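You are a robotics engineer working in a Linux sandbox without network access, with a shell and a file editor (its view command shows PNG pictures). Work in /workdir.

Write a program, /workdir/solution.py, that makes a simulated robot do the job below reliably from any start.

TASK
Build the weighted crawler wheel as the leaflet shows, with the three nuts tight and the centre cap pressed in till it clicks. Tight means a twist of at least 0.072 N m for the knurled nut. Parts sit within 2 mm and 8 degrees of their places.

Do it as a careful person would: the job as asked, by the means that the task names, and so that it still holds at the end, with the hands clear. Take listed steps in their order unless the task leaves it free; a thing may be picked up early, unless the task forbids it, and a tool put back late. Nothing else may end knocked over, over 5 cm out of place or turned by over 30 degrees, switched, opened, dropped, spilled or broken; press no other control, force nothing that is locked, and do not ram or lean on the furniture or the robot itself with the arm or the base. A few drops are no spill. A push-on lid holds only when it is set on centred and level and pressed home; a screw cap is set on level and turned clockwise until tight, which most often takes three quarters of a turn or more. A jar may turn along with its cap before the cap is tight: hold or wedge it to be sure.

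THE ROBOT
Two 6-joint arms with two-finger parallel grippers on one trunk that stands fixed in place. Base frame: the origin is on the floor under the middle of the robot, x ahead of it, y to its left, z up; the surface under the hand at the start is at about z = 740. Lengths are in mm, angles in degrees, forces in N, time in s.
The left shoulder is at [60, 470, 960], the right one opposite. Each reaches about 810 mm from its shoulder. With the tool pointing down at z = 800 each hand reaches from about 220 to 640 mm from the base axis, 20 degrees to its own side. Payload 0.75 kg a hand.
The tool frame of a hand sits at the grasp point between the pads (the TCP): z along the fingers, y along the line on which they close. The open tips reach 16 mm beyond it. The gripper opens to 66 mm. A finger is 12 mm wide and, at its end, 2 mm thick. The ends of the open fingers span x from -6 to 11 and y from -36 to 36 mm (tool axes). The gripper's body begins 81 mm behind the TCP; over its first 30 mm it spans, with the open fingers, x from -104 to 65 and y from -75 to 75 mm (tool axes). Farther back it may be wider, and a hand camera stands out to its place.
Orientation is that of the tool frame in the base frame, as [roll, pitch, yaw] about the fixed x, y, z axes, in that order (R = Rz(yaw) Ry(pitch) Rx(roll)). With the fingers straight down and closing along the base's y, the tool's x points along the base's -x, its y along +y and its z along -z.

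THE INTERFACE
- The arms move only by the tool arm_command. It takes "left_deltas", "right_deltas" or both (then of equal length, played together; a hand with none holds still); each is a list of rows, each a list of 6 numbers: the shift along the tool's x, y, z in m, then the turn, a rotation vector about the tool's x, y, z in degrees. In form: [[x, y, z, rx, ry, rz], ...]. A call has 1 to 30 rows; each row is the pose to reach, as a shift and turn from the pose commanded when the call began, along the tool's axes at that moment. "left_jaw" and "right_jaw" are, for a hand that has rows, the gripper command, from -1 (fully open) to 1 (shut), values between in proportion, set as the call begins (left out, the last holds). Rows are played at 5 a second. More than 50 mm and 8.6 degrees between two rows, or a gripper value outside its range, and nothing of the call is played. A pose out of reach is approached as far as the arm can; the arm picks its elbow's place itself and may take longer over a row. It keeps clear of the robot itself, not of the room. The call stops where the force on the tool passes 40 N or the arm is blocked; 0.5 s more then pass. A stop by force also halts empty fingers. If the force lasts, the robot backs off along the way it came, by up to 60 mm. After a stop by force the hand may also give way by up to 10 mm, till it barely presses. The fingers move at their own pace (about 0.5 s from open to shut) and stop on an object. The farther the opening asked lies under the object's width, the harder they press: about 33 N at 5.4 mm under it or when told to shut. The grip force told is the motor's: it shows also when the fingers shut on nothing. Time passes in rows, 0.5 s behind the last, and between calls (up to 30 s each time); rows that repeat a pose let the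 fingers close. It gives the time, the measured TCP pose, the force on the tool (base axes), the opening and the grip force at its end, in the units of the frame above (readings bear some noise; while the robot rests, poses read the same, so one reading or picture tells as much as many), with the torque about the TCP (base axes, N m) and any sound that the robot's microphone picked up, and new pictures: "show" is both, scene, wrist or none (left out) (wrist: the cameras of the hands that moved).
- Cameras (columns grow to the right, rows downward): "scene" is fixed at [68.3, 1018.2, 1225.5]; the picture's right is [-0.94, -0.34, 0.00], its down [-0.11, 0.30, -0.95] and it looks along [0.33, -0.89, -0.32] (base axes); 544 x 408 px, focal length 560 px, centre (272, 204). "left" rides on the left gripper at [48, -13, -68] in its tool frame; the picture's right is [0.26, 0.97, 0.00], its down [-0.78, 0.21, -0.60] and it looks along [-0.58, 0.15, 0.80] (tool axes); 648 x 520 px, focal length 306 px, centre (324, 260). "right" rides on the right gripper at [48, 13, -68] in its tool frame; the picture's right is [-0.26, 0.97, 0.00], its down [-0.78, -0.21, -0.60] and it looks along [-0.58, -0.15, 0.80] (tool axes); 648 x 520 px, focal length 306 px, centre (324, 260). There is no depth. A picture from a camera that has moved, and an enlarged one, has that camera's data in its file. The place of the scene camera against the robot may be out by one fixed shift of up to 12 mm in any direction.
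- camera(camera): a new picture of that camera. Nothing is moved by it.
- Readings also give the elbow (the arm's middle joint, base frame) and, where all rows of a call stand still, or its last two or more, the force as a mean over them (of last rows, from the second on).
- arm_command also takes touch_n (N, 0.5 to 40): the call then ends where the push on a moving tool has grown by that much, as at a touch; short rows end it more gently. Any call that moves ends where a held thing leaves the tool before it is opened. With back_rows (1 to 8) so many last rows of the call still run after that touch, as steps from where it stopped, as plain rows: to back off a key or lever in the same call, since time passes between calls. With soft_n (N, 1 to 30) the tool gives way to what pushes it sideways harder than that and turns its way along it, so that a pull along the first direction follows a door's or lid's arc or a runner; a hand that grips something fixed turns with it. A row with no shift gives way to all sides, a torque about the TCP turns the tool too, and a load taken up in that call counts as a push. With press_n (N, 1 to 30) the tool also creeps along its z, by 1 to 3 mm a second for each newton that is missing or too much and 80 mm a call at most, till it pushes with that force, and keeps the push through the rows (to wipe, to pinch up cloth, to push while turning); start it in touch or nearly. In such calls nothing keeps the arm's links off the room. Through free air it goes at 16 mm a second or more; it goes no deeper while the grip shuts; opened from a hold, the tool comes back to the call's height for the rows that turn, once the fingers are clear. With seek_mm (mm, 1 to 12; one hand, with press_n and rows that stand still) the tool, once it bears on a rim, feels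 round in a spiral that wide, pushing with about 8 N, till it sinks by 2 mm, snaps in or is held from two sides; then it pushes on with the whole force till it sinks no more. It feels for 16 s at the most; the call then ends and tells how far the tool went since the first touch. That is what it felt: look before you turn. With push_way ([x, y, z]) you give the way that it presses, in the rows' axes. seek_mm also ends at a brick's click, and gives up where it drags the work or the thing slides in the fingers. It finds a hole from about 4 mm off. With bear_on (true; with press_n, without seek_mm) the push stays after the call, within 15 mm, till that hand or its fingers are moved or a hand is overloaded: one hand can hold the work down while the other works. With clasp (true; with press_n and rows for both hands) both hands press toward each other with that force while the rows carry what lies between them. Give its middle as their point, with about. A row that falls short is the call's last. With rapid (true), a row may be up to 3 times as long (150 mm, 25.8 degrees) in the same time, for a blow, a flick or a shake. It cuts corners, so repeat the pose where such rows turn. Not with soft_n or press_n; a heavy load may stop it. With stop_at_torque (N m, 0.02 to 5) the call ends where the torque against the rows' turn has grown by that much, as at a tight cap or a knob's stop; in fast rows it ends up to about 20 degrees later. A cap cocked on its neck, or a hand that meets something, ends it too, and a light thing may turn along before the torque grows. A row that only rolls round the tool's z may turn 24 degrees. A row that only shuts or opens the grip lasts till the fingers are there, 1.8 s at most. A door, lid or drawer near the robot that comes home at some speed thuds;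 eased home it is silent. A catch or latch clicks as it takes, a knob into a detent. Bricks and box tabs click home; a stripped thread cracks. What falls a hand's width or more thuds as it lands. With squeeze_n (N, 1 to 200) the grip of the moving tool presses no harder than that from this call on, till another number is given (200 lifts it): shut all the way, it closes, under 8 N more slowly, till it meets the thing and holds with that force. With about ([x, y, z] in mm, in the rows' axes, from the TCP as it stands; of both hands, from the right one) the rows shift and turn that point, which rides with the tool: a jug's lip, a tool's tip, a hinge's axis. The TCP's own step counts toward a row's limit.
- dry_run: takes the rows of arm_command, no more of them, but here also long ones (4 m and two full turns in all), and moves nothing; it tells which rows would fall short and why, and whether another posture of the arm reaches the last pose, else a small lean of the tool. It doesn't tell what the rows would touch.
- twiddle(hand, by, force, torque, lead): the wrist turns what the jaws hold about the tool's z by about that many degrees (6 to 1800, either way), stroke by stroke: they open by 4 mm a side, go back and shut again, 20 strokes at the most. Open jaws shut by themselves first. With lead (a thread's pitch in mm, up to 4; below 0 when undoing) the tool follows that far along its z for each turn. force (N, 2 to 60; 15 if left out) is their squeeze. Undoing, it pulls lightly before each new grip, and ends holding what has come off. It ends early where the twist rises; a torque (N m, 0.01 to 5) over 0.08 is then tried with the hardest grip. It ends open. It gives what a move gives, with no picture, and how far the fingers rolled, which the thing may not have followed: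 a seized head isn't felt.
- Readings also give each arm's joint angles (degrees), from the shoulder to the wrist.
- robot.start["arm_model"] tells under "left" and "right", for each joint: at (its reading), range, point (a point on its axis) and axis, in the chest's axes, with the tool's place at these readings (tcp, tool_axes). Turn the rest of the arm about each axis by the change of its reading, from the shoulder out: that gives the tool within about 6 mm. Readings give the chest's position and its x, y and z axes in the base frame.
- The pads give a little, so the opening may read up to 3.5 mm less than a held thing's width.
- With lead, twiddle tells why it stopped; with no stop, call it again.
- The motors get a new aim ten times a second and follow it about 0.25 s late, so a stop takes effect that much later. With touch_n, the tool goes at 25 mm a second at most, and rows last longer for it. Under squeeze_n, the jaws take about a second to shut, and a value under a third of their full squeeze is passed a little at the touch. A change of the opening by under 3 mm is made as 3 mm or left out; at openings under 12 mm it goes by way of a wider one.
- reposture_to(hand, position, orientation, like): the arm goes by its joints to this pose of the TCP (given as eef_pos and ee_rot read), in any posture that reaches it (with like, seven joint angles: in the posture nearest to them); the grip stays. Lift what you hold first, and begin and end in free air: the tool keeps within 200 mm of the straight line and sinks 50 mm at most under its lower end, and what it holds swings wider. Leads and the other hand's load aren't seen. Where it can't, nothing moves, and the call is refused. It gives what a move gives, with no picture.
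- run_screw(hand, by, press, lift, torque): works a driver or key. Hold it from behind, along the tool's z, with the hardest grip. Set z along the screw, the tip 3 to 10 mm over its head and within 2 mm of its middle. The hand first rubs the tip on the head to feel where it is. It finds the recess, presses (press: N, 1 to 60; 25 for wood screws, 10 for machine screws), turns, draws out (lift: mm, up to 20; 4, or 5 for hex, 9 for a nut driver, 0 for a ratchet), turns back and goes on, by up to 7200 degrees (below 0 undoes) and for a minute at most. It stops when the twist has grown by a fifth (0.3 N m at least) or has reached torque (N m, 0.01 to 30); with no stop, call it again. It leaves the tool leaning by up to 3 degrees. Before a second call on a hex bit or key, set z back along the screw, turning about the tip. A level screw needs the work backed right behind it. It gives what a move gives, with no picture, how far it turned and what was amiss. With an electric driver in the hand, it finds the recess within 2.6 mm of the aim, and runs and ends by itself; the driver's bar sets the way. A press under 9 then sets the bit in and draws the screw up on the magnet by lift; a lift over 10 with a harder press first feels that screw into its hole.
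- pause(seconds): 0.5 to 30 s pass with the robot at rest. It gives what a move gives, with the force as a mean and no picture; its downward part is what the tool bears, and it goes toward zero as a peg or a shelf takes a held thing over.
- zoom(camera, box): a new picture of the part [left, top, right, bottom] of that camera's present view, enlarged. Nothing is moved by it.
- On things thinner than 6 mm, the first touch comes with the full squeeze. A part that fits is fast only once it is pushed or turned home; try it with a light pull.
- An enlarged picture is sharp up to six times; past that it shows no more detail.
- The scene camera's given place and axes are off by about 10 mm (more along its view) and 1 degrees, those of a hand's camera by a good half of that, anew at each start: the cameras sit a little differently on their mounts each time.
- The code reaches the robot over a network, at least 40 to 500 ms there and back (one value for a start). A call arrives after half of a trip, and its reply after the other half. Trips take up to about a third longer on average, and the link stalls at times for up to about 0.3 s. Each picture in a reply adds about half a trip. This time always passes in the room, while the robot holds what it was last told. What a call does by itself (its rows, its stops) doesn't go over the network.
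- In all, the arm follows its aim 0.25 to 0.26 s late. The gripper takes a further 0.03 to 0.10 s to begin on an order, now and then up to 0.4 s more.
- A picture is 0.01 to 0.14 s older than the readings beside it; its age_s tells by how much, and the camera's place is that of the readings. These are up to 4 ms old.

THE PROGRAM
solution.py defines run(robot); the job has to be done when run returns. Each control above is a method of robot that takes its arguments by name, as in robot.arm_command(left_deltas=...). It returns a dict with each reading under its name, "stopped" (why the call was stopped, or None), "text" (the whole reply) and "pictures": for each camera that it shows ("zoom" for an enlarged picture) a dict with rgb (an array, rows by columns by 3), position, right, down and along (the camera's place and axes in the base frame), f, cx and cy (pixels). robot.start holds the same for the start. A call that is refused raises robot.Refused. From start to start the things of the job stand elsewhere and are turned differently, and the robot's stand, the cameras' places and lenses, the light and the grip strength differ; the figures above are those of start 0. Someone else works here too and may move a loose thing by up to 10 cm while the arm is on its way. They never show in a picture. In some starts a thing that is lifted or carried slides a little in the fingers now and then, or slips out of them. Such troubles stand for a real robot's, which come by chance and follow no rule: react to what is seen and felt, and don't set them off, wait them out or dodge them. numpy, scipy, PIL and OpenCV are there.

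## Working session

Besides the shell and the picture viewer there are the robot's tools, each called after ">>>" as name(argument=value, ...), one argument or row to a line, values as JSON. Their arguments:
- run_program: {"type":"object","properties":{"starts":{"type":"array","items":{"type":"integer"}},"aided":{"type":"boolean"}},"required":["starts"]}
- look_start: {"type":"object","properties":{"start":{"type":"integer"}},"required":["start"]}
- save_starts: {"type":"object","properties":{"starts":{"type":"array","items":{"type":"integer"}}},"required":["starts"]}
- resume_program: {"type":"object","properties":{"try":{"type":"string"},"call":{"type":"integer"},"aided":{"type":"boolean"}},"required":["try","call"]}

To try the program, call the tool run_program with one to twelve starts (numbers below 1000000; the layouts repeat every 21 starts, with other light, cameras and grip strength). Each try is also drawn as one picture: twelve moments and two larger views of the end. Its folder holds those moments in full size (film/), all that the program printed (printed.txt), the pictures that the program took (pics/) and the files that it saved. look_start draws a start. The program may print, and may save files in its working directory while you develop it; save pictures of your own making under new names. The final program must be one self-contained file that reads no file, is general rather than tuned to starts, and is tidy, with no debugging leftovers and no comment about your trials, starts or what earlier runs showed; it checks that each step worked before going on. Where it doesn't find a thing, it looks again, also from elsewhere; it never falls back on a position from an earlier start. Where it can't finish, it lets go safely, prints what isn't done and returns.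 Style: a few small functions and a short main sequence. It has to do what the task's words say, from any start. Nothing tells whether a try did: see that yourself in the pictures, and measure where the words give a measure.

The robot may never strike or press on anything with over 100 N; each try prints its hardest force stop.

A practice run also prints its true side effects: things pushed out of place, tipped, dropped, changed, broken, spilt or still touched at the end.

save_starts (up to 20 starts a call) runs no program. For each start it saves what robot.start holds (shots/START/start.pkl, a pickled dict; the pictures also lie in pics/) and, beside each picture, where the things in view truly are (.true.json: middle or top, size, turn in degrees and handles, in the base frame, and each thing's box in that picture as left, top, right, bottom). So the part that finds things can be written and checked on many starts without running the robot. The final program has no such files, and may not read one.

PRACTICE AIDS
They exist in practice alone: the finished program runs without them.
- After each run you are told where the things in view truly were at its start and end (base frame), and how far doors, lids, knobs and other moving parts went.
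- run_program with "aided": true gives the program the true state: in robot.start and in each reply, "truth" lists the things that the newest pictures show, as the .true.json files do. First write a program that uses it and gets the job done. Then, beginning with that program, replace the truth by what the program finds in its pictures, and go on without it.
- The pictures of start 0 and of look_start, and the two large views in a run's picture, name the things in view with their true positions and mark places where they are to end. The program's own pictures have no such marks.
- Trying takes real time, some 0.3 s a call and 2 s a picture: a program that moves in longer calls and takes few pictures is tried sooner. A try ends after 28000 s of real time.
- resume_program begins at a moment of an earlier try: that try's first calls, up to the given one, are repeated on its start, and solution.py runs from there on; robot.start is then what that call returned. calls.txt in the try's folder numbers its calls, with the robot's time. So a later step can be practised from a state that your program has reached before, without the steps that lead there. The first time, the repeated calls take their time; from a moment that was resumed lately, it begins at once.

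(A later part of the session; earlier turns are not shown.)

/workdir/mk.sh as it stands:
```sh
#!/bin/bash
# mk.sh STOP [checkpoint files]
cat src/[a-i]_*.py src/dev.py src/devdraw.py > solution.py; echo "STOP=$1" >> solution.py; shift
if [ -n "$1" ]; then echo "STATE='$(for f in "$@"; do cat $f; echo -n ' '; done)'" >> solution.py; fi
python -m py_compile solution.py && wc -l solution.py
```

```bash
cd /workdir; cat src/g_build.py src/h_nuts.py src/i_main.py src/dev.py src/devdraw.py
```

```text
# ---------------------------------------------------------------- building the wheel

SITE = np.array([335, 0, TABLE])
GAP = 4.5  # how much wider than a part the fingers open among the studs


def astray(cell):
    """Tells whether the barrel is off the site, or turned so that a stud points away from the robot."""
    return norm((cell.barrel.middle - SITE)[:2]) > 25 or abs(heading(cell.barrel.pose[:, 0]) % 120 - 67) > 18


def bring_barrel(cell):
    """Carry the barrel to where both hands reach it pointing straight down."""
    for part in cell.loose:
        if norm((part.middle - SITE)[:2]) < part.shape.radius + 75:
            put_down(cell, pick(cell, part)[0])
    arm, _ = pick(cell, cell.barrel)
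    put_down(cell, arm, SITE[None])
    for arm in (arm, cell.arms[arm is cell.arms[0]]):
        study_barrel(cell, arm, (70, 100, 140), 4)


def vantage(cell, arm, T):
    """A pose beside T from which the camera sees much of the wheel past the fingers and their load."""
    points = carry(cell.barrel.pose, cell.guide().edges(np.array([0, 1, 150]))[:, :3])

    def worth(step):
        q = arm.joints(T @ shift(step))
        return min(.8, 1 - View(arm, q).hides(points).mean()) - norm(step) / 400 - (slack(q) < 0)

    return T @ shift(max(block(range(-60, 31, 10), range(-90, 91, 15), [0]), key=worth))


def sight_wheel(cell, arm, reach):
    """Measure the wheel's place, which may be off by `reach`; gives the picture if the wheel was seen within that."""
    guide, turns = cell.guide(), np.arange(-21, 22, 7) if reach < 10 else np.arange(-56, 60, 7)
    view = snap(arm, origin(cell.barrel.pose @ up(guide.height - 15)), 74 + 2 * reach)
    prior = shift((*origin(cell.barrel.pose)[:2], TABLE)) @ rz(heading(cell.barrel.pose[:, 0]))
    T, score = locate(view, guide, prior @ rz(turns), reach, UPRIGHT)
    dbg('   wheel', reach, score, origin(T), lean(T), origin(T) - origin(cell.barrel.pose), rotvec(T @ inv(cell.barrel.pose))); show(view, [(guide, T)])
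    if score > .5 and norm(origin(T - prior)[:2]) < reach:
        cell.barrel.pose = T
        return view
    return None


def check_wheel(cell, arm):
    """Measure the wheel's place from close by, with a wider search if it has been moved; gives the picture."""
    view = sight_wheel(cell, arm, 7) or sight_wheel(cell, arm, 45) and sight_wheel(cell, arm, 7)
    if not view:
        raise Trouble('the wheel is not where it was')
    return view


def find_wheel(cell):
    """Look for the wheel from high above."""
    arm = nearest_arm(cell, cell.barrel.middle)
    look_at(cell, arm, cell.barrel.middle)
    if not (sight_wheel(cell, arm, 30) or sight_wheel(cell, arm, 120)):
        raise Trouble('the wheel is not to be seen')


def choose_seat(cell, arm, place):
    """The held part's pose in the barrel's frame, at no height, with the turn that suits the arm best
    and keeps the opening fingers off the studs and nuts."""
    part, kind = arm.load, arm.load.kind
    seats = shift(place) @ rz(np.arange(0, 360, kind.repeat or 15) - (0 if kind.repeat else grip_yaw(part)))
    q = arm.joints(tool_at(cell, arm, seats, kind.entry))
    if slack(q).max() < -1:
        raise Trouble('the wheel is out of reach')
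    tall = (6.5, RING_TOP + 11) if kind is CAPS else (2, STUD_TIP)
    tops = np.vstack([arc(*tall, stud)[:, :3] for stud in STUDS])
    room = off_fingers(carry(part.grip @ inv(seats @ up(kind.entry - (kind.depth or 6))), tops), kind.width + GAP)
    cost = abs(q[:, 5] + 150) if kind is NUTS else strain(q) - 10 * np.minimum(room, 4)
    dbg('   seat', room[np.argmin(cost + 1000 * (slack(q) < -1))], room.max())
    return seats[np.argmin(cost + 1000 * (slack(q) < -1))]


def line_up(cell, arm, place):
    """Measure the held part against the wheel from above its place; gives its seat."""
    seat = choose_seat(cell, arm, place)
    travel(cell, arm, vantage(cell, arm, raised(cell, arm, tool_at(cell, arm, seat, STUD_TIP))))
    if not check_grip(arm):
        raise Trouble(f'the {arm.load.kind.name} does not sit well in the fingers')
    check_wheel(cell, arm)
    return seat


def tool_at(cell, arm, seat, height):
    return cell.barrel.pose @ seat @ up(height) @ inv(arm.load.grip)


def offset(cell, arm, seat):
    """Where the held part's foot is, seen from its seat."""
    return origin(inv(cell.barrel.pose @ seat) @ arm.pose @ arm.load.grip)


def peck(cell, arm, seat):
    """Lower the held part gently at its place until it goes in; tells whether it did."""
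    kind = arm.load.kind
    arm.line(*tool_at(cell, arm, seat, np.array([STUD_TIP + 12, kind.entry + 9, kind.entry + 4])))
    lead = -.3 * offset(cell, arm, seat) * (1, 1, 0)
    dbg('   over', offset(cell, arm, seat))
    for attempt in range(6):
        heights = kind.entry + np.array([4] * 2 * bool(attempt) + [3, 2, .5, -1, -3, -4.5])
        arm.line(*tool_at(cell, arm, seat @ shift(lead + polar(.6 * (attempt > 1), 137 * attempt)), heights))
        off = offset(cell, arm, seat)
        dbg('   peck', off, arm.robot.last[arm.side + '_ft_force'])
        if off[2] < kind.entry - 2.3 if kind is not NUTS else norm(off[:2]) < 1.3:
            return True
        lead -= .35 * np.clip(off, -2, 2) * (1, 1, 0)
    return False


def insert(cell, arm, place):
    """Line the held part up with its place and lower it in."""
    kind = arm.load.kind
    for _ in range(3):
        seat = line_up(cell, arm, place)
        if peck(cell, arm, seat):
            if kind.depth:
                arm.line(up(kind.entry - kind.depth - offset(cell, arm, seat)[2]) @ arm.pose, speed=3)
                dbg('   deep', offset(cell, arm, seat))
            return holds(arm)
    raise Trouble(f'the {kind.name} does not go into its place')


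def shows(cell, arm, kind, rest):
    """Tells whether the camera sees a part at its rest on the wheel."""
    edges, top = cell.guide(Shape([crown(kind.shape, rest)])), rest @ up(kind.shape.height)
    view = check_wheel(cell, arm)
    pose, score = refine([(view, edges)], cell.barrel.pose, np.array([2., 2, 2, 1, 1, 1]))
    seen, due = origin(inv(view.camera) @ np.array([pose, cell.barrel.pose]) @ top)
    miss = norm(seen * due[2] / seen[2] - due)
    dbg('   sits', kind.name, score, miss, cell.barrel.pose[2, 3], lean(cell.barrel.pose), nearest_truth(kind, cell.barrel.pose @ rest)); show(view, [(edges, pose)])
    return score > .45 and miss < 1.6


def sits(cell, arm, kind, place):
    """Enter a part as fitted if it shows in its place, from where the hand is or from elsewhere; tells whether it does."""
    rest = shift(place) @ up(kind.rest)
    cell.fitted.append((kind, rest))
    for T in [arm.pose] + viewpoints(cell, arm, origin(cell.barrel.pose @ rest @ up(kind.shape.height)), (60,), 3):
        with suppress(Trouble):
            travel(cell, arm, T, opening=66)
            if shows(cell, arm, kind, rest):
                dbg('   SITS', kind.name, True)
                return True
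    cell.fitted.pop()
    return False


# ---------------------------------------------------------------- the nuts and the cap

TWIST = .12  # N m: well over the 0.072 asked for, as the arm feels a twist only roughly
THREAD = .7
ROLLS = np.arange(-160, 151, 10)
HAND_BOXES = np.array([(-7, 12, 20, 16), (-14, 16, 29, 0), (-21, 21, 39, -20), (-25, 21, 44, -37),
                       (-46, 52, 92, -67), (24, 79, 42, -47), (-124, -18, 48, -89)])


def start_thread(arm):
    """Give the held nut its first third of a turn, gently."""
    arm.jaws(0, squeeze_n=10)
    arm.wind(120, 8.3)


def over_stud(cell, arm, stud, tip, roll):
    """The tool straight over a stud, with its fingertips at a height on the wheel and its last joint at `roll`."""
    return pointing(arm.side, carry(cell.barrel.pose, [stud + (0, 0, tip)])[0], spin=roll) @ shift(-TIP)


def stroke(cell, arm, stud, first, by, step, twist=TWIST):
    """Grip the last nut afresh and turn it; gives how far the hand turned, and whether the twist stopped it.

    The hand bears down a little, or the nut would lift the wheel off the bench."""
    descend(arm, over_stud(cell, arm, stud, RING_TOP + 5.5, first))
    try:
        arm.bear(6, wait=4, opening=0)
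        start = arm.q[5]
        stopped = gripping(arm, NUTS) and arm.wind(by, step, stop_at_torque=twist)
        turned, gripped = arm.q[5] - start, gripping(arm, NUTS)
        dbg('   stroke', step, stopped, turned, arm.opening, origin(inv(cell.barrel.pose @ shift(stud)) @ arm.pose @ shift(TIP)), arm.robot.last[arm.side + '_ft_force'], arm.robot.last[arm.side + '_gripper_force'])
    finally:
        arm.line(*[arm.pose] * 3, up(12) @ arm.pose, opening=24)
    if arm.unsure:
        arm.aim = arm.q - sag(arm.q)
    arm.roll(first)
    if not gripped:
        raise Trouble('the fingers have lost hold of a nut')
    cell.fitted[-1] = NUTS, shift((*stud[:2], max(RING_TOP, cell.fitted[-1][1][2, 3] - THREAD * turned / 360)))
    return turned, stopped


def clearance(points):
    """How far points, in a tool's frame, keep from that hand, a margin round its body and the space behind it."""
    x, y, z = np.moveaxis(points[..., None, :], -1, 0)
    back, front, side, low = HAND_BOXES.T
    gaps = np.maximum(0, [np.maximum(back - x, x - front), abs(y) - side, z - low])
    return norm(gaps, axis=0).min((-1, -2))


def withdrawn(tool):
    return up(25) @ tool @ up(-50)


def holding_poses(cell, stud):
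    """Ways to lay the shut fingertips on the ring across from a stud."""
    aside, yaw, tilt, spin = grid((-20, -10, 0, 10, 20), range(-75, 76, 15), (56, 64, 68, 72), range(-180, 180, 15))
    spots = carry(cell.barrel.pose, polar(24, heading(-stud) + aside, RING_TOP))
    tools = shift(spots) @ rz(heading(origin(cell.barrel.pose) - spots) + yaw) @ ry(180 - tilt) @ rz(spin) @ shift(-TIP)
    dip = spots[:, 2] - carry(tools, hand_skin(0)[:-len(BODY_SKIN)])[..., 2].min(1)
    tools = up(dip) @ tools
    tall = cell.relief() * (cell.relief() > cell.barrel.pose[2, 3] + RING_TOP + 3)
    return tools[(dip < 5) & (intrusion(cell.relief(without=cell.barrel), up(-8) @ tools, 0, 4) == 0)
                 & (intrusion(tall, up(-1) @ tools, 0, 2) == 0)]


def plan_hold(cell, stud):
    """Which hand can hold the wheel and at what pose, and which can turn the nut by 90 degrees and from what roll."""
    tools, plans = holding_poses(cell, stud), []
    for holder, turner in (cell.arms, cell.arms[::-1]):
        q = holder.joints(tools)
        fit = (slack(q) > 0) & (slack(holder.joints(withdrawn(tools))) > 0)
        turning = over_stud(cell, turner, stud, RING_TOP + 5, ROLLS)
        for tool, cost in zip(tools[fit], strain(q[fit]) / 3):
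            room = sliding_window_view(clearance(carry(inv(turning) @ tool, hand_skin(0))), 10).min(1)
            if room.max() > 3 and slack(turner.joints(turning)).max() > -1:
                plans.append((room.max() - cost, holder, tool, turner, ROLLS[np.argmax(room)]))
    if not plans:
        return None
    score, *plan = max(plans, key=lambda plan: plan[0])
    dbg('hold', heading(carry(cell.barrel.pose, [stud])[0] - origin(cell.barrel.pose)), len(plans), score, plan[0].side, *plan[3:], plan[0].joints(plan[1]), lean(plan[1] @ ry(180)), heading(-plan[1][:, 2]), 'r', norm(origin(inv(cell.barrel.pose) @ plan[1] @ shift(TIP))[:2]))
    return plan


def run_down(cell, stud):
    """Spin the last nut down to a little short of the ring; gives the plan for holding the wheel.

    As long as there is no such plan, the nut is turned on, so that it takes the wheel along."""
    arm = nearest_arm(cell, carry(cell.barrel.pose, [stud])[0])
    for count in range(24):
        high = cell.fitted[-1][1][2, 3] > RING_TOP + .3
        hold = not high and plan_hold(cell, stud)
        if hold:
            return hold
        if not count:
            travel(cell, arm, over_stud(cell, arm, stud, STUD_TIP + 14, -125), opening=24)
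        check_wheel(cell, arm); dbg('   TRUTH', wheel_truth())
        stroke(cell, arm, stud, -125, *((245, 8.3) if high else (55, 4, 1)))
    raise Trouble('a nut does not run down its stud')


def press_down(arm):
    """Press on what lies under the fingertips until the arm reads about 15 N."""
    for force in (7, 10, 13, 16):
        reading = arm.bear(force)[arm.side + '_ft_force'][2]
        dbg('   press', force, reading, origin(arm.pose @ shift(TIP)))
        if reading > 14:
            return


def turn_tight(cell, holder, arm, stud, first):
    """Turn the last nut by slow strokes till it resists with the whole twist, and soon again in a fresh grip.

    The late strokes ask for less, as weak fingers slip round the nut."""
    stopped = False
    for count in range(14):
        if stopped or not count:
            press_down(holder)
        sight_wheel(cell, arm, 7); dbg('   TRUTH', wheel_truth())
        before, (turned, stopped) = stopped, stroke(cell, arm, stud, first, 92, 3, TWIST if count < 9 else .8 * TWIST)
        if before and stopped and turned < 50:
            return
    raise Trouble('a nut is not tight yet')


def tighten(cell, stud):
    """Run the last nut down, and make it tight while the other hand keeps the wheel from turning along."""
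    holder, hold, arm, first = run_down(cell, stud)
    travel(cell, holder, withdrawn(hold), opening=0)
    holder.line(*up(np.array([25, 10, 5, 2, 0, -2])) @ hold)
    arm.parked = False
    above = raised(cell, arm, over_stud(cell, arm, stud, STUD_TIP + 14, first))
    away = shift(polar(120, heading(SHOULDER[arm.side] - origin(above))))
    try:
        swing(cell, arm, away @ above, opening=24)
        arm.line(above)
        check_wheel(cell, arm)
        turn_tight(cell, holder, arm, stud, first)
        dbg('   TIGHT'); sight_wheel(cell, arm, 7); dbg('   TRUTH', wheel_truth())
    finally:
        arm.line(raised(cell, arm, arm.pose), away @ raised(cell, arm, arm.pose))
        holder.line(up(12) @ holder.pose, withdrawn(hold))
    cell.fitted[-1] = NUTS, shift(stud) @ up(RING_TOP)


def click_home(arm):
    """Press the held cap in, harder each time, till it clicks."""
    for force in (6, 10, 14, 18, 23):
        if not arm.snapped:
            reply = arm.bear(force)
            dbg('   click', force, reply[arm.side + '_ft_force'], origin(arm.pose @ arm.load.grip))
    arm.line(arm.pose)
    if not arm.snapped:
        raise Trouble('the cap does not click')


# ---------------------------------------------------------------- the job

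def fit_part(cell, kind, place):
    """Fetch a part, put it into its place on the wheel and see that it sits there."""
    if astray(cell) and len(cell.fitted) < 8:
        bring_barrel(cell)
    arm = fetch(cell, kind)
    part = arm.load
    try:
        insert(cell, arm, place)
        if kind is NUTS:
            start_thread(arm)
        if kind is CAPS:
            click_home(arm)
        cell.lose(part)
        let_go(cell, arm, GAP)
    except Trouble as trouble:
        dbg('!!!! TROUBLE in insert', trouble)
        free_hand(cell, arm)
        if part in cell.loose or kind is CAPS and not arm.snapped:
            raise
    if not sits(cell, arm, kind, place):
        raise Trouble(f'the {kind.name} does not sit in its place')


def recover(cell):
    """After a setback, empty the hands and make sure of the wheel's place."""
    for arm in cell.arms:
        free_hand(cell, arm)
    if len({s[0] for s in cell.sightings}) == 2:
        find_wheel(cell)


def attempt(cell, step, *arguments):
    """Do a step, with up to five more tries."""
    for tries in range(6):
        try:
            if tries:
                recover(cell)
            return step(cell, *arguments)
        except (Trouble, ValueError) as trouble:
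            dbg('!!!! TROUBLE', trouble, traceback.format_exc())
            cell.setbacks += 1
            if tries == 5:
                raise


def plan():
    """The steps in the leaflet's order, each as its name, its function and the function's arguments."""
    steps = [('learn the arms', learn_arms), ('find the parts', survey), ('set the barrel up', bring_barrel)]
    for kind in HUBS, SLUGS, FACES, TYRES, RINGS, NUTS, CAPS:
        for place in kind.places:
            steps.append((f'fit a {kind.name}', fit_part, kind, place))
            if kind is NUTS:
                steps.append(('tighten a nut', tighten, place))
    return steps


def run(robot):
    robot = Log(robot)
    cell, steps = restore(robot, STATE) if STATE else Cell(robot), plan()
    steps = steps[getattr(cell, 'done', 0):]
    try:
        while steps:
            attempt(cell, *steps[0][1:])
            cell.done = getattr(cell, 'done', 0) + 1; checkpoint(cell, 's%d' % cell.done)
            if cell.done >= STOP: break
            steps.pop(0)
        print('The wheel is built.')
    except (Trouble, ValueError) as trouble:
        print(f'Stopped, as {trouble}. Not done:', '; '.join(step[0] for step in steps))
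    for arm in cell.arms:
        with suppress(Trouble):
            free_hand(cell, arm)
            park(cell, arm)

# ---- dev harness
import pickle, time, builtins, base64, zlib, traceback
np.set_printoptions(precision=2, suppress=True, linewidth=200)
_out=open('dbg.txt','w'); _L=[None]; _shown=[0]
def dbg(*a):
    _out.write('[%d %.0fs c%.0f] '%(_L[0].n,_L[0].clock,time.process_time())+' '.join('%.2f'%x if isinstance(x,float) else str(x) for x in a)+'\n'); _out.flush()
def show(view,items):
    _shown[0]+=1
    cv2.imwrite('o_%04d_%03d.jpg'%(_L[0].n,_shown[0]),overlay(view,items),[1,88])
    d={k:v for k,v in view.__dict__.items() if k not in('arm','load','rgb')}; d.update(mount=view.arm.mount,side=view.arm.side,n=_L[0].n,items=[(SHAPES.get(id(s)),T) for s,T in items],load=view.load and (SHAPES.get(id(view.load[0])),view.load[1]))
    with open('views.pkl','ab') as f: pickle.dump(d,f)
SHAPES={id(v):k for k,v in list(globals().items()) if isinstance(v,Shape)}
KINDS={k:v for k,v in list(globals().items()) if isinstance(v,Kind)}
def things(r,name): return [t for t in r['truth'] if t['name']==name]
class Log:
    def __init__(s, robot):
        s._r=robot; s.start=robot.start; s.Refused=robot.Refused; s.n=0; s.last=robot.start; s.truth=None; s.seen={}; s.clock=0; _L[0]=s
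    def __getattr__(s,name):
        f=getattr(s._r,name)
        def g(**kw):
            r=f(**kw); s.n+=1; s.last=r; s.clock=r.get('clock',s.clock)
            if r.get('truth'):
                s.truth=r['truth']
                for t in s.truth: s.seen[t['name'],tuple(t.get('centre',[0]))]=t
            ex=[l for l in r['text'].split('\n') if not l.startswith(('clock','left_','right_','chest','pictures','left joints allow','right joints allow'))]
            if name not in('zoom','camera') and (ex or r.get('stopped')): dbg('   #',name,r.get('stopped'),ex)
            return r
        return g
def _kn(k): return [n for n,v in KINDS.items() if v is k][0]
def checkpoint(cell,label):
    _L[0].pause(seconds=.5)
    P=lambda p: None if p is None else (_kn(p.kind),p.pose,p.grip,p.score)
    st=dict(clock=_L[0].last['clock'],n=_L[0].n,label=label,ground=cell.ground,barrel=P(cell.barrel),loose=[P(p) for p in cell.loose],fitted=[(_kn(k),T) for k,T in cell.fitted],
        rest={k:v for k,v in cell.__dict__.items() if k not in('arms','ground','barrel','loose','fitted')},
        arms=[{k:(v if k!='load' else None if v is None else cell.loose.index(v) if v in cell.loose else -1) for k,v in a.__dict__.items() if k not in('robot','pair')} for a in cell.arms])
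    open('ck_%04d_%s.txt'%(_L[0].n,label),'w').write(base64.b64encode(zlib.compress(pickle.dumps(st))).decode())
    dbg('==== checkpoint',label,_L[0].last.get('clock'))
def restore(robot,text):
    S=[pickle.loads(zlib.decompress(base64.b64decode(t))) for t in text.split()]; st=min(S,key=lambda s:abs(s.get('clock',1e4)-robot.start.get('clock',1e4))); c=Cell.__new__(Cell); robot.n=st['n']
    def P(x):
        if x is None: return None
        p=Part(KINDS[x[0]],x[1]); p.grip=x[2]; p.score=x[3] if len(x)>3 else .8; return p
    c.__dict__.update(st['rest']); c.ground=st['ground']; c.barrel=P(st['barrel']); c.loose=[P(x) for x in st['loose']]; c.fitted=[(KINDS[k],T) for k,T in st['fitted']]; c.arms=[]
    for d in st['arms']:
        a=Arm.__new__(Arm); a.snapped=False; a.__dict__.update(d); a.robot=robot; a.load=None if d['load'] is None else c.barrel if d['load']<0 else c.loose[d['load']]; c.arms.append(a); a.pair=c.arms
    return c
STATE=None
STOP=99
TRUE_NAMES={'barrel':'wheel barrel','tyre':'crawler tyre'}
def nearest_truth(kind,T):
    m=origin(T@shift(kind.shape.middle)); L=[t for t in (_L[0].truth or []) if t['name']==TRUE_NAMES.get(kind.name,kind.name)]
    if not L: return 'T none'
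    t=min(L,key=lambda t:norm(t['centre']-m)); return 'T %s d%.0f tilt %s yaw %s'%(t['centre'],norm(t['centre']-m),t.get('tilt'),t.get('yaw'))
def wheel_truth():
    L=_L[0].truth or []; b=[t for t in L if t['name']=='wheel barrel']
    if not b: return 'none'
    b=b[0]; return (b['centre'],b.get('yaw'),b.get('tilt'),[(t['centre'][2],round((t.get('yaw',0)-b.get('yaw',0))%360)) for t in L if t['name']=='knurled nut' and t['centre'][2]>785])

def overlay(view,items,scale=1):
    im=(255*(view.rgb/255.)**.7).astype(np.uint8)[...,::-1].copy()
    if scale!=1: im=cv2.resize(im,None,fx=scale,fy=scale,interpolation=cv2.INTER_CUBIC)
    for shape,T in items:
        for u in view.outline(shape,T)[1]: cv2.circle(im,tuple(int(x) for x in np.round(((u+.5)*scale-.5)*16)),14,(0,255,0),-1,cv2.LINE_AA,4)
    return im
def sheet(ims,cols,name,scale=1):
    ims=list(ims)+[ims[0]*0]*(-len(ims)%cols)
    im=np.vstack([np.hstack(ims[i:i+cols]) for i in range(0,len(ims),cols)])
    cv2.imwrite(name,cv2.resize(im,None,fx=scale,fy=scale,interpolation=cv2.INTER_AREA))
```

```bash
cd /workdir; cat q24.py | head -40; ./mk.sh 99; tail -3 solution.py
```

```text
exec(open('dv2.py').read())
c=restore('runs/030_start124/ck_*_s13.txt'); a=c.arms[1]; p=[p for p in c.loose if p.kind is NUTS][0]; p.grip=inv(NUTS.grips[110]); a.load=p
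try: print(choose_place(c,a,np.zeros((0,3))) is p.pose)
except Exception as e: print(repr(e))
a.load=None
def dbg(*a): print(*[('%.2f'%x if isinstance(x,float) else x) for x in a])
rows=[r for r in pickle.load(open('nutrows.pkl','rb')) if r['run']=='030_start124' and r['dist']<25 and r['tilt']>45][:14]
for r in rows:
    def snap(*_):
        v=unpack(r['d']); v.rgb=rgb_of(r['f']); v.arm.wood=[x for x in c.arms if x.side==r['d']['side']][0].wood; return v
    t=time.time(); p=Part(NUTS,shift(r['prev']-NUT.middle)); observe(a,p); print('     ',r['truth'],heading(p.pose[:,2]).round(),round(time.time()-t,1))
1688 solution.py
    im=np.vstack([np.hstack(ims[i:i+cols]) for i in range(0,len(ims),cols)])
    cv2.imwrite(name,cv2.resize(im,None,fx=scale,fy=scale,interpolation=cv2.INTER_AREA))
STOP=99
```

>>> run_program(
  starts=[132,133,135,136,137,140,142,144,146,130,131,145],
  aided=true,
)

```text
start 132: the program ran to its end; ended at 1862 s after 822 calls; force stops 0; side effects: none; picture: runs/035_start132/film.png
truly, at the start (base frame, mm): wheel barrel middle [519.0, -8.0, 765.0], turned -86.0 degrees; brass slug middle [505.0, 226.0, 762.0], turned -91.0 degrees; brass slug middle [579.0, 158.0, 762.0], turned 10.0 degrees; brass slug middle [624.0, -61.0, 755.0], turned -119.0 degrees; brass slug middle [479.0, 47.0, 755.0], turned -82.0 degrees; brass slug middle [668.0, -60.0, 755.0], turned -173.0 degrees; brass slug middle [352.0, 88.0, 755.0], turned -92.0 degrees; hex hub middle [579.0, 31.0, 753.0], turned -19.0 degrees; spoked face middle [553.0, 279.0, 754.0], turned 158.0 degrees; crawler tyre middle [574.0, -226.0, 768.0], turned -90.0 degrees; bead ring middle [460.0, -196.0, 757.0], turned -90.0 degrees; knurled nut middle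 [455.0, -68.0, 745.0], turned 119.0 degrees; knurled nut middle [320.0, -260.0, 745.0], turned -29.0 degrees; knurled nut middle [465.0, -399.0, 745.0], turned 121.0 degrees; centre cap middle [608.0, -358.0, 755.0], turned -49.0 degrees; wheel tyre board middle [528.0, -251.0, 747.0], turned -90.0 degrees
truly, at the end (base frame, mm): wheel barrel middle [337.0, -35.0, 765.0], turned -173.0 degrees; brass slug middle [330.0, -51.0, 759.0], turned -96.0 degrees; brass slug middle [347.0, -49.0, 759.0], turned -86.0 degrees; brass slug middle [326.0, -22.0, 759.0], turned 22.0 degrees; brass slug middle [320.0, -38.0, 759.0], turned -126.0 degrees; brass slug middle [354.0, -33.0, 759.0], turned -22.0 degrees; brass slug middle [343.0, -19.0, 759.0], turned -67.0 degrees; hex hub middle [337.0, -35.0, 757.0], turned -52.0 degrees; spoked face middle [337.0, -35.0, 773.0], turned 67.0 degrees; crawler tyre middle [337.0, -35.0, 762.0], turned -98.0 degrees; bead ring middle [337.0, -35.0, 783.0], turned -53.0 degrees; knurled nut middle [340.0, -58.0, 791.0], turned -155.0 degrees; knurled nut middle [316.0, -26.0, 791.0], turned 67.0 degrees; knurled nut middle [355.0, -21.0, 791.0], turned -81.0 degrees; centre cap middle [337.0, -35.0, 785.0], turned -67.0 degrees; wheel tyre board middle [528.0, -250.0, 747.0], turned -90.0 degrees
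The wheel is built.

start 133: the program ran to its end; ended at 1810 s after 783 calls; force stops 0; side effects: none; picture: runs/035_start133/film.png
truly, at the start (base frame, mm): wheel barrel middle [558.0, -36.0, 765.0], turned -77.0 degrees; brass slug middle [498.0, 229.0, 762.0], turned -90.0 degrees; brass slug middle [643.0, 105.0, 762.0], turned 5.0 degrees; brass slug middle [487.0, 71.0, 755.0], turned -129.0 degrees; brass slug middle [434.0, 108.0, 762.0], turned 44.0 degrees; brass slug middle [456.0, 34.0, 755.0], turned -35.0 degrees; brass slug middle [475.0, 259.0, 762.0], turned 78.0 degrees; hex hub middle [619.0, -56.0, 753.0], turned 180.0 degrees; spoked face middle [358.0, 134.0, 747.0], turned 146.0 degrees; crawler tyre middle [554.0, -199.0, 768.0], turned -90.0 degrees; bead ring middle [440.0, -169.0, 757.0], turned -90.0 degrees; knurled nut middle [457.0, -437.0, 752.0], turned -147.0 degrees; knurled nut middle [462.0, -283.0, 752.0], turned 71.0 degrees; knurled nut middle [415.0, -307.0, 752.0], turned 1.0 degrees; centre cap middle [479.0, -79.0, 748.0], turned -28.0 degrees; wheel weight board middle [528.0, 219.0, 747.0], turned -90.0 degrees
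truly, at the end (base frame, mm): wheel barrel middle [339.0, 4.0, 765.0], turned -47.0 degrees; brass slug middle [356.0, 8.0, 759.0], turned -32.0 degrees; brass slug middle [334.0, -13.0, 759.0], turned -178.0 degrees; brass slug middle [322.0, 0.0, 759.0], turned -24.0 degrees; brass slug middle [327.0, 17.0, 759.0], turned 58.0 degrees; brass slug middle [344.0, 21.0, 759.0], turned 147.0 degrees; brass slug middle [351.0, -9.0, 759.0], turned 89.0 degrees; hex hub middle [339.0, 4.0, 757.0], turned -47.0 degrees; spoked face middle [339.0, 4.0, 773.0], turned -167.0 degrees; crawler tyre middle [339.0, 4.0, 762.0], turned 75.0 degrees; bead ring middle [339.0, 4.0, 783.0], turned -47.0 degrees; knurled nut middle [344.0, -18.0, 791.0], turned 103.0 degrees; knurled nut middle [317.0, 11.0, 791.0], turned -62.0 degrees; knurled nut middle [356.0, 20.0, 791.0], turned -142.0 degrees; centre cap middle [339.0, 4.0, 785.0], turned -177.0 degrees; orange phase lead middle [546.0, -460.0, 750.0]
The wheel is built.

start 135: the program ran to its end; ended at 2181 s after 903 calls; force stops 0; side effects: none; picture: runs/035_start135/film.png
truly, at the start (base frame, mm): wheel barrel middle [532.0, -68.0, 765.0], turned -89.0 degrees; brass slug middle [504.0, 158.0, 762.0], turned -88.0 degrees; brass slug middle [648.0, -139.0, 755.0], turned 142.0 degrees; brass slug middle [609.0, 79.0, 762.0], turned 155.0 degrees; brass slug middle [386.0, -52.0, 755.0], turned -137.0 degrees; brass slug middle [463.0, -124.0, 755.0], turned -37.0 degrees; brass slug middle [504.0, -133.0, 755.0], turned 117.0 degrees; hex hub middle [527.0, 262.0, 760.0], turned 173.0 degrees; spoked face middle [586.0, 19.0, 751.0], turned 120.0 degrees; crawler tyre middle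 [566.0, -295.0, 768.0], turned -92.0 degrees; bead ring middle [453.0, -261.0, 757.0], turned -92.0 degrees; knurled nut middle [494.0, -481.0, 752.0], turned -84.0 degrees; knurled nut middle [501.0, -211.0, 752.0], turned -65.0 degrees; knurled nut middle [395.0, -88.0, 745.0], turned -108.0 degrees; centre cap middle [606.0, -160.0, 748.0], turned -168.0 degrees; wheel tyre board middle [519.0, -318.0, 747.0], turned -92.0 degrees
truly, at the end (base frame, mm): wheel barrel middle [331.0, -12.0, 765.0], turned -71.0 degrees; brass slug middle [348.0, -15.0, 759.0], turned -163.0 degrees; brass slug middle [319.0, -25.0, 759.0], turned 68.0 degrees; brass slug middle [343.0, 2.0, 759.0], turned 158.0 degrees; brass slug middle [314.0, -8.0, 759.0], turned -120.0 degrees; brass slug middle [336.0, -28.0, 759.0], turned -65.0 degrees; brass slug middle [325.0, 5.0, 759.0], turned 87.0 degrees; spoked face middle [331.0, -11.0, 773.0], turned -71.0 degrees; crawler tyre middle [332.0, -11.0, 762.0], turned -118.0 degrees; bead ring middle [331.0, -11.0, 783.0], turned -71.0 degrees; knurled nut middle [314.0, 3.0, 791.0], turned 154.0 degrees; knurled nut middle [327.0, -34.0, 791.0], turned 143.0 degrees; knurled nut middle [353.0, -4.0, 791.0], turned -39.0 degrees; centre cap middle [331.0, -11.0, 785.0], turned -116.0 degrees; wheel tyre board middle [519.0, -318.0, 747.0], turned -92.0 degrees; orange phase lead middle [531.0, -545.0, 750.0]
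The wheel is built.

start 136: the program ran to its end; ended at 1796 s after 742 calls; force stops 0; side effects: none; picture: runs/035_start136/film.png
truly, at the start (base frame, mm): wheel barrel middle [553.0, 1.0, 765.0], turned -70.0 degrees; brass slug middle [498.0, 229.0, 762.0], turned -90.0 degrees; brass slug middle [529.0, 295.0, 762.0], turned -154.0 degrees; brass slug middle [436.0, 382.0, 755.0], turned -153.0 degrees; brass slug middle [557.0, 117.0, 762.0], turned 171.0 degrees; brass slug middle [516.0, -104.0, 755.0], turned 175.0 degrees; brass slug middle [451.0, 301.0, 762.0], turned -70.0 degrees; hex hub middle [370.0, 132.0, 753.0], turned -16.0 degrees; spoked face middle [385.0, 228.0, 751.0], turned -122.0 degrees; crawler tyre middle [574.0, -226.0, 768.0], turned -90.0 degrees; bead ring middle [460.0, -196.0, 757.0], turned -90.0 degrees; knurled nut middle [742.0, -277.0, 745.0], turned 122.0 degrees; knurled nut middle [374.0, -408.0, 745.0], turned -59.0 degrees; knurled nut middle [557.0, -78.0, 745.0], turned -142.0 degrees; centre cap middle [620.0, -378.0, 748.0], turned 31.0 degrees; wheel weight board middle [528.0, 219.0, 747.0], turned -90.0 degrees
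truly, at the end (base frame, mm): wheel barrel middle [330.0, 0.0, 765.0], turned -62.0 degrees; brass slug middle [348.0, 0.0, 759.0], turned -148.0 degrees; brass slug middle [320.0, -14.0, 759.0], turned 180.0 degrees; brass slug middle [322.0, 16.0, 759.0], turned 73.0 degrees; brass slug middle [312.0, 1.0, 759.0], turned 109.0 degrees; brass slug middle [339.0, 16.0, 759.0], turned -32.0 degrees; brass slug middle [338.0, -15.0, 759.0], turned -177.0 degrees; spoked face middle [330.0, 1.0, 773.0], turned 178.0 degrees; crawler tyre middle [331.0, 1.0, 762.0], turned -104.0 degrees; bead ring middle [330.0, 0.0, 783.0], turned -62.0 degrees; knurled nut middle [330.0, -23.0, 791.0], turned 56.0 degrees; knurled nut middle [311.0, 13.0, 791.0], turned -153.0 degrees; knurled nut middle [350.0, 11.0, 791.0], turned 132.0 degrees; centre cap middle [330.0, 1.0, 785.0], turned -139.0 degrees; wheel tyre board middle [528.0, -251.0, 747.0], turned -90.0 degrees; wheel weight board middle [528.0, 219.0, 747.0], turned -90.0 degrees
The wheel is built.

start 137: the program ran to its end; ended at 1661 s after 725 calls; force stops 0; side effects: none; picture: runs/035_start137/film.png
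truly, at the start (base frame, mm): wheel barrel middle [562.0, -7.0, 765.0], turned -69.0 degrees; brass slug middle [498.0, 229.0, 762.0], turned -90.0 degrees; brass slug middle [601.0, 266.0, 762.0], turned -53.0 degrees; brass slug middle [408.0, -96.0, 755.0], turned 123.0 degrees; brass slug middle [453.0, -85.0, 755.0], turned -67.0 degrees; brass slug middle [421.0, 146.0, 762.0], turned 149.0 degrees; brass slug middle [577.0, 235.0, 762.0], turned -101.0 degrees; hex hub middle [466.0, 67.0, 753.0], turned 2.0 degrees; spoked face middle [582.0, 158.0, 754.0], turned -111.0 degrees; crawler tyre middle [595.0, -142.0, 768.0], turned -9.0 degrees; bead ring middle [460.0, -196.0, 757.0], turned -90.0 degrees; knurled nut middle [268.0, -271.0, 745.0], turned 16.0 degrees; knurled nut middle [366.0, -86.0, 745.0], turned -124.0 degrees; knurled nut middle [588.0, -290.0, 752.0], turned 107.0 degrees; centre cap middle [641.0, -290.0, 755.0], turned 56.0 degrees; wheel tyre board middle [528.0, -251.0, 747.0], turned -90.0 degrees
truly, at the end (base frame, mm): wheel barrel middle [346.0, -13.0, 765.0], turned -55.0 degrees; brass slug middle [363.0, -11.0, 759.0], turned -144.0 degrees; brass slug middle [355.0, -27.0, 759.0], turned -147.0 degrees; brass slug middle [353.0, 3.0, 759.0], turned 67.0 degrees; brass slug middle [338.0, -29.0, 759.0], turned -135.0 degrees; brass slug middle [328.0, -14.0, 759.0], turned 108.0 degrees; brass slug middle [336.0, 2.0, 759.0], turned 145.0 degrees; spoked face middle [346.0, -13.0, 773.0], turned -55.0 degrees; crawler tyre middle [346.0, -12.0, 762.0], turned -106.0 degrees; bead ring middle [346.0, -13.0, 783.0], turned -54.0 degrees; knurled nut middle [325.0, -3.0, 791.0], turned -31.0 degrees; knurled nut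 middle [365.0, 1.0, 791.0], turned -69.0 degrees; knurled nut middle [348.0, -36.0, 791.0], turned -160.0 degrees; centre cap middle [346.0, -13.0, 785.0], turned 90.0 degrees; wheel tyre board middle [528.0, -251.0, 747.0], turned -90.0 degrees; wheel weight board middle [528.0, 219.0, 747.0], turned -90.0 degrees
The wheel is built.

start 140: the program ran to its end; ended at 1929 s after 750 calls; force stops 0; side effects: none; picture: runs/035_start140/film.png
truly, at the start (base frame, mm): wheel barrel middle [538.0, 12.0, 765.0], turned -89.0 degrees; brass slug middle [504.0, 228.0, 762.0], turned -92.0 degrees; brass slug middle [455.0, 37.0, 755.0], turned -113.0 degrees; brass slug middle [355.0, 46.0, 755.0], turned 42.0 degrees; brass slug middle [423.0, 238.0, 762.0], turned -13.0 degrees; brass slug middle [488.0, 72.0, 755.0], turned 107.0 degrees; brass slug middle [440.0, 305.0, 762.0], turned -4.0 degrees; hex hub middle [274.0, 236.0, 753.0], turned -18.0 degrees; spoked face middle [619.0, 85.0, 752.0], turned -79.0 degrees; crawler tyre middle [574.0, -211.0, 768.0], turned -93.0 degrees; bead ring middle [461.0, -175.0, 757.0], turned -93.0 degrees; knurled nut middle [506.0, -79.0, 745.0], turned -155.0 degrees; knurled nut middle [741.0, -358.0, 745.0], turned -96.0 degrees; knurled nut middle [279.0, -234.0, 745.0], turned -33.0 degrees; centre cap middle [525.0, -363.0, 748.0], turned 111.0 degrees; wheel weight board middle [534.0, 217.0, 747.0], turned -92.0 degrees
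truly, at the end (base frame, mm): wheel barrel middle [320.0, 12.0, 765.0], turned -164.0 degrees; brass slug middle [316.0, -4.0, 759.0], turned -88.0 degrees; brass slug middle [337.0, 17.0, 759.0], turned 24.0 degrees; brass slug middle [304.0, 8.0, 759.0], turned 47.0 degrees; brass slug middle [325.0, 29.0, 759.0], turned 1.0 degrees; brass slug middle [332.0, 0.0, 759.0], turned 167.0 degrees; brass slug middle [308.0, 24.0, 759.0], turned -123.0 degrees; spoked face middle [320.0, 13.0, 773.0], turned -164.0 degrees; crawler tyre middle [321.0, 12.0, 762.0], turned -91.0 degrees; bead ring middle [321.0, 13.0, 783.0], turned -44.0 degrees; knurled nut middle [327.0, -10.0, 791.0], turned -60.0 degrees; knurled nut middle [336.0, 29.0, 791.0], turned 47.0 degrees; knurled nut middle [298.0, 18.0, 791.0], turned 57.0 degrees; centre cap middle [320.0, 13.0, 785.0], turned 76.0 degrees; wheel tyre board middle [526.0, -234.0, 747.0], turned -93.0 degrees; blue phase lead middle [604.0, 417.0, 750.0]
The wheel is built.

start 142: the program ran to its end; ended at 2532 s after 1059 calls; force stops 0; side effects: none; picture: runs/035_start142/film.png
truly, at the start (base frame, mm): wheel barrel middle [545.0, -2.0, 765.0], turned -80.0 degrees; brass slug middle [498.0, 229.0, 762.0], turned -90.0 degrees; brass slug middle [486.0, 257.0, 762.0], turned -60.0 degrees; brass slug middle [482.0, 61.0, 755.0], turned -156.0 degrees; brass slug middle [358.0, 254.0, 755.0], turned -61.0 degrees; brass slug middle [434.0, -72.0, 755.0], turned 102.0 degrees; brass slug middle [530.0, 300.0, 762.0], turned -87.0 degrees; hex hub middle [470.0, -27.0, 753.0], turned 148.0 degrees; spoked face middle [392.0, 185.0, 751.0], turned 100.0 degrees; crawler tyre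 middle [585.0, -156.0, 768.0], turned -106.0 degrees; bead ring middle [457.0, -195.0, 757.0], turned -92.0 degrees; knurled nut middle [707.0, -244.0, 745.0], turned -171.0 degrees; knurled nut middle [445.0, -321.0, 752.0], turned 33.0 degrees; knurled nut middle [476.0, -141.0, 752.0], turned 36.0 degrees; centre cap middle [668.0, -292.0, 748.0], turned -119.0 degrees; wheel tyre board middle [523.0, -253.0, 747.0], turned -92.0 degrees
truly, at the end (base frame, mm): wheel barrel middle [307.0, 33.0, 765.0], turned -82.0 degrees; brass slug middle [323.0, 26.0, 759.0], turned -176.0 degrees; brass slug middle [293.0, 22.0, 759.0], turned -103.0 degrees; brass slug middle [321.0, 43.0, 759.0], turned -153.0 degrees; brass slug middle [291.0, 39.0, 759.0], turned -147.0 degrees; brass slug middle [305.0, 50.0, 759.0], turned 63.0 degrees; brass slug middle [309.0, 15.0, 759.0], turned 117.0 degrees; spoked face middle [308.0, 33.0, 773.0], turned 37.0 degrees; crawler tyre middle [308.0, 33.0, 762.0], turned 170.0 degrees; bead ring middle [308.0, 33.0, 783.0], turned -83.0 degrees; knurled nut middle [330.0, 36.0, 791.0], turned -144.0 degrees; knurled nut middle [299.0, 12.0, 791.0], turned 13.0 degrees; knurled nut middle [293.0, 51.0, 791.0], turned 67.0 degrees; centre cap middle [308.0, 33.0, 785.0], turned -53.0 degrees; wheel tyre board middle [523.0, -253.0, 747.0], turned -92.0 degrees; orange phase lead middle [603.0, -459.0, 750.0]
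The wheel is built.

start 144: the program ran to its end; ended at 1828 s after 794 calls; force stops 0; side effects: none; picture: runs/035_start144/film.png
truly, at the start (base frame, mm): wheel barrel middle [541.0, -7.0, 765.0], turned -85.0 degrees; brass slug middle [498.0, 229.0, 762.0], turned -90.0 degrees; brass slug middle [603.0, 66.0, 755.0], turned 124.0 degrees; brass slug middle [474.0, 11.0, 755.0], turned 111.0 degrees; brass slug middle [588.0, 192.0, 762.0], turned -48.0 degrees; brass slug middle [460.0, 65.0, 755.0], turned 113.0 degrees; brass slug middle [368.0, 364.0, 755.0], turned -94.0 degrees; hex hub middle [304.0, 114.0, 753.0], turned -162.0 degrees; spoked face middle [398.0, 88.0, 751.0], turned -84.0 degrees; crawler tyre middle [576.0, -231.0, 768.0], turned -91.0 degrees; bead ring middle [463.0, -198.0, 757.0], turned -91.0 degrees; knurled nut middle [558.0, -76.0, 745.0], turned 125.0 degrees; knurled nut middle [391.0, -64.0, 745.0], turned -1.0 degrees; knurled nut middle [439.0, -269.0, 752.0], turned -128.0 degrees; centre cap middle [497.0, -102.0, 748.0], turned 7.0 degrees; wheel weight board middle [528.0, 219.0, 747.0], turned -90.0 degrees
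truly, at the end (base frame, mm): wheel barrel middle [341.0, 16.0, 765.0], turned -43.0 degrees; brass slug middle [358.0, 20.0, 759.0], turned -131.0 degrees; brass slug middle [324.0, 10.0, 759.0], turned 96.0 degrees; brass slug middle [328.0, 27.0, 759.0], turned 23.0 degrees; brass slug middle [337.0, -1.0, 759.0], turned -44.0 degrees; brass slug middle [345.0, 32.0, 759.0], turned 149.0 degrees; brass slug middle [354.0, 4.0, 759.0], turned 162.0 degrees; spoked face middle [341.0, 15.0, 773.0], turned -43.0 degrees; crawler tyre middle [341.0, 15.0, 762.0], turned -90.0 degrees; bead ring middle [341.0, 16.0, 783.0], turned -163.0 degrees; knurled nut middle [357.0, 32.0, 791.0], turned -136.0 degrees; knurled nut middle [319.0, 21.0, 791.0], turned 17.0 degrees; knurled nut middle [348.0, -6.0, 791.0], turned -168.0 degrees; centre cap middle [341.0, 15.0, 785.0], turned 54.0 degrees; wheel tyre board middle [529.0, -255.0, 747.0], turned -91.0 degrees; orange phase lead middle [603.0, -459.0, 750.0]
The wheel is built.

start 146: the program ran to its end; ended at 2002 s after 826 calls; force stops 0; side effects: none; picture: runs/035_start146/film.png
truly, at the start (base frame, mm): wheel barrel middle [510.0, 14.0, 765.0], turned -96.0 degrees; brass slug middle [498.0, 229.0, 762.0], turned -90.0 degrees; brass slug middle [371.0, 120.0, 755.0], turned -43.0 degrees; brass slug middle [503.0, -47.0, 755.0], turned 147.0 degrees; brass slug middle [580.0, 65.0, 755.0], turned 130.0 degrees; brass slug middle [500.0, 283.0, 762.0], turned 170.0 degrees; brass slug middle [527.0, 312.0, 762.0], turned 73.0 degrees; hex hub middle [660.0, 163.0, 753.0], turned 162.0 degrees; spoked face middle [588.0, 278.0, 754.0], turned -76.0 degrees; crawler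 tyre middle [574.0, -226.0, 768.0], turned -90.0 degrees; bead ring middle [460.0, -196.0, 757.0], turned -90.0 degrees; knurled nut middle [385.0, -14.0, 745.0], turned -20.0 degrees; knurled nut middle [569.0, -348.0, 752.0], turned 141.0 degrees; knurled nut middle [409.0, -189.0, 752.0], turned 4.0 degrees; centre cap middle [443.0, -95.0, 748.0], turned 7.0 degrees; wheel tyre board middle [528.0, -251.0, 747.0], turned -90.0 degrees
truly, at the end (base frame, mm): wheel barrel middle [340.0, 4.0, 765.0], turned 176.0 degrees; brass slug middle [330.0, -10.0, 759.0], turned -112.0 degrees; brass slug middle [323.0, 5.0, 759.0], turned -93.0 degrees; brass slug middle [333.0, 20.0, 759.0], turned 127.0 degrees; brass slug middle [348.0, -11.0, 759.0], turned 25.0 degrees; brass slug middle [350.0, 19.0, 759.0], turned 152.0 degrees; brass slug middle [358.0, 3.0, 759.0], turned -8.0 degrees; hex hub middle [341.0, 4.0, 757.0], turned 116.0 degrees; spoked face middle [340.0, 4.0, 773.0], turned 176.0 degrees; crawler tyre middle [340.0, 4.0, 762.0], turned -109.0 degrees; bead ring middle [341.0, 4.0, 783.0], turned -65.0 degrees; knurled nut middle [339.0, -19.0, 791.0], turned 55.0 degrees; knurled nut middle [361.0, 14.0, 791.0], turned -95.0 degrees; knurled nut middle [321.0, 17.0, 791.0], turned 91.0 degrees; centre cap middle [340.0, 4.0, 785.0], turned -22.0 degrees; wheel tyre board middle [528.0, -251.0, 747.0], turned -90.0 degrees
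The wheel is built.

start 130: the program ran to its end; ended at 2986 s after 1149 calls; force stops 0; side effects: none; picture: runs/035_start130/film.png
truly, at the start (base frame, mm): wheel barrel middle [537.0, -3.0, 765.0], turned -89.0 degrees; brass slug middle [499.0, 248.0, 762.0], turned -90.0 degrees; brass slug middle [416.0, 82.0, 755.0], turned -69.0 degrees; brass slug middle [526.0, 307.0, 762.0], turned -135.0 degrees; brass slug middle [513.0, 183.0, 762.0], turned 122.0 degrees; brass slug middle [371.0, -103.0, 755.0], turned -151.0 degrees; brass slug middle [389.0, 221.0, 745.0], turned -89.0 degrees; hex hub middle [580.0, 166.0, 760.0], turned -43.0 degrees; spoked face middle [614.0, 237.0, 754.0], turned -136.0 degrees; crawler tyre middle [580.0, -241.0, 768.0], turned -88.0 degrees; bead ring middle [465.0, -215.0, 757.0], turned -88.0 degrees; knurled nut middle [648.0, -82.0, 745.0], turned -133.0 degrees; knurled nut middle [726.0, -288.0, 745.0], turned 100.0 degrees; knurled nut middle [451.0, -368.0, 752.0], turned 77.0 degrees; centre cap middle [498.0, -118.0, 748.0], turned -24.0 degrees; wheel weight board middle [529.0, 238.0, 747.0], turned -90.0 degrees
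truly, at the end (base frame, mm): wheel barrel middle [317.0, -20.0, 765.0], turned 73.0 degrees; brass slug middle [305.0, -7.0, 759.0], turned 149.0 degrees; brass slug middle [300.0, -24.0, 759.0], turned 93.0 degrees; brass slug middle [322.0, -4.0, 759.0], turned 60.0 degrees; brass slug middle [329.0, -33.0, 759.0], turned 13.0 degrees; brass slug middle [312.0, -37.0, 759.0], turned 134.0 degrees; brass slug middle [334.0, -16.0, 759.0], turned 69.0 degrees; hex hub middle [317.0, -20.0, 757.0], turned 133.0 degrees; spoked face middle [317.0, -21.0, 773.0], turned -167.0 degrees; crawler tyre middle [317.0, -20.0, 762.0], turned 151.0 degrees; bead ring middle [317.0, -21.0, 783.0], turned -167.0 degrees; knurled nut middle [334.0, -4.0, 791.0], turned -107.0 degrees; knurled nut middle [295.0, -14.0, 791.0], turned -72.0 degrees; knurled nut middle [322.0, -43.0, 791.0], turned 158.0 degrees; centre cap middle [317.0, -21.0, 785.0], turned 84.0 degrees; wheel tyre board middle [535.0, -268.0, 747.0], turned -88.0 degrees
The wheel is built.

start 131: the program ran to its end; ended at 2046 s after 883 calls; force stops 0; side effects: none; picture: runs/035_start131/film.png
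truly, at the start (base frame, mm): wheel barrel middle [524.0, -23.0, 765.0], turned -103.0 degrees; brass slug middle [499.0, 232.0, 762.0], turned -88.0 degrees; brass slug middle [625.0, 112.0, 762.0], turned 79.0 degrees; brass slug middle [595.0, 173.0, 762.0], turned 79.0 degrees; brass slug middle [598.0, 138.0, 762.0], turned -52.0 degrees; brass slug middle [582.0, 215.0, 762.0], turned 132.0 degrees; brass slug middle [335.0, 83.0, 755.0], turned -79.0 degrees; hex hub middle [644.0, 218.0, 760.0], turned -72.0 degrees; spoked face middle [387.0, 19.0, 747.0], turned -104.0 degrees; crawler tyre middle [574.0, -226.0, 768.0], turned -90.0 degrees; bead ring middle [460.0, -196.0, 757.0], turned -90.0 degrees; knurled nut middle [488.0, -247.0, 752.0], turned 88.0 degrees; knurled nut middle [507.0, -312.0, 752.0], turned -70.0 degrees; knurled nut middle [398.0, -353.0, 746.0], turned -89.0 degrees; centre cap middle [551.0, -378.0, 748.0], turned -94.0 degrees; wheel tyre board middle [528.0, -251.0, 747.0], turned -90.0 degrees
truly, at the end (base frame, mm): wheel barrel middle [354.0, -12.0, 765.0], turned -45.0 degrees; brass slug middle [341.0, 0.0, 759.0], turned 151.0 degrees; brass slug middle [337.0, -17.0, 759.0], turned -115.0 degrees; brass slug middle [371.0, -8.0, 759.0], turned 175.0 degrees; brass slug middle [358.0, 5.0, 759.0], turned 164.0 degrees; brass slug middle [367.0, -25.0, 759.0], turned 30.0 degrees; brass slug middle [350.0, -29.0, 759.0], turned -49.0 degrees; hex hub middle [354.0, -12.0, 757.0], turned 15.0 degrees; spoked face middle [354.0, -13.0, 773.0], turned -165.0 degrees; crawler tyre middle [354.0, -13.0, 762.0], turned -86.0 degrees; bead ring middle [354.0, -13.0, 783.0], turned -45.0 degrees; knurled nut middle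 [370.0, 4.0, 791.0], turned -161.0 degrees; knurled nut middle [332.0, -7.0, 791.0], turned 16.0 degrees; knurled nut middle [360.0, -35.0, 791.0], turned 29.0 degrees; centre cap middle [354.0, -13.0, 785.0], turned -49.0 degrees; wheel tyre board middle [528.0, -251.0, 747.0], turned -90.0 degrees
The wheel is built.

start 145: the program ran to its end; ended at 2506 s after 982 calls; force stops 0; side effects: none; picture: runs/035_start145/film.png
truly, at the start (base frame, mm): wheel barrel middle [528.0, -10.0, 765.0], turned -68.0 degrees; brass slug middle [498.0, 229.0, 762.0], turned -90.0 degrees; brass slug middle [594.0, 277.0, 762.0], turned 24.0 degrees; brass slug middle [519.0, 283.0, 762.0], turned -75.0 degrees; brass slug middle [586.0, 107.0, 762.0], turned 70.0 degrees; brass slug middle [471.0, 330.0, 762.0], turned -106.0 degrees; brass slug middle [590.0, 75.0, 755.0], turned -160.0 degrees; hex hub middle [583.0, 203.0, 760.0], turned 18.0 degrees; spoked face middle [445.0, 236.0, 754.0], turned 96.0 degrees; crawler tyre middle [564.0, -223.0, 768.0], turned -101.0 degrees; bead ring middle [458.0, -171.0, 757.0], turned -101.0 degrees; knurled nut middle [446.0, -304.0, 752.0], turned -150.0 degrees; knurled nut middle [476.0, -328.0, 752.0], turned -37.0 degrees; knurled nut middle [402.0, -122.0, 746.0], turned 82.0 degrees; centre cap middle [555.0, -392.0, 748.0], turned 48.0 degrees; wheel weight board middle [528.0, 219.0, 747.0], turned -90.0 degrees
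truly, at the end (base frame, mm): wheel barrel middle [331.0, 24.0, 765.0], turned 168.0 degrees; brass slug middle [320.0, 11.0, 759.0], turned -117.0 degrees; brass slug middle [314.0, 29.0, 759.0], turned -43.0 degrees; brass slug middle [337.0, 8.0, 759.0], turned 173.0 degrees; brass slug middle [349.0, 21.0, 759.0], turned 17.0 degrees; brass slug middle [326.0, 42.0, 759.0], turned 107.0 degrees; brass slug middle [344.0, 38.0, 759.0], turned -155.0 degrees; hex hub middle [332.0, 25.0, 757.0], turned 108.0 degrees; spoked face middle [331.0, 24.0, 773.0], turned 48.0 degrees; crawler tyre middle [331.0, 24.0, 762.0], turned -128.0 degrees; bead ring middle [332.0, 24.0, 783.0], turned 168.0 degrees; knurled nut middle [353.0, 32.0, 791.0], turned -34.0 degrees; knurled nut middle [314.0, 40.0, 791.0], turned 25.0 degrees; knurled nut middle [327.0, 2.0, 791.0], turned 24.0 degrees; centre cap middle [331.0, 24.0, 785.0], turned 3.0 degrees; wheel tyre board middle [514.0, -238.0, 747.0], turned -101.0 degrees
The wheel is built.
```

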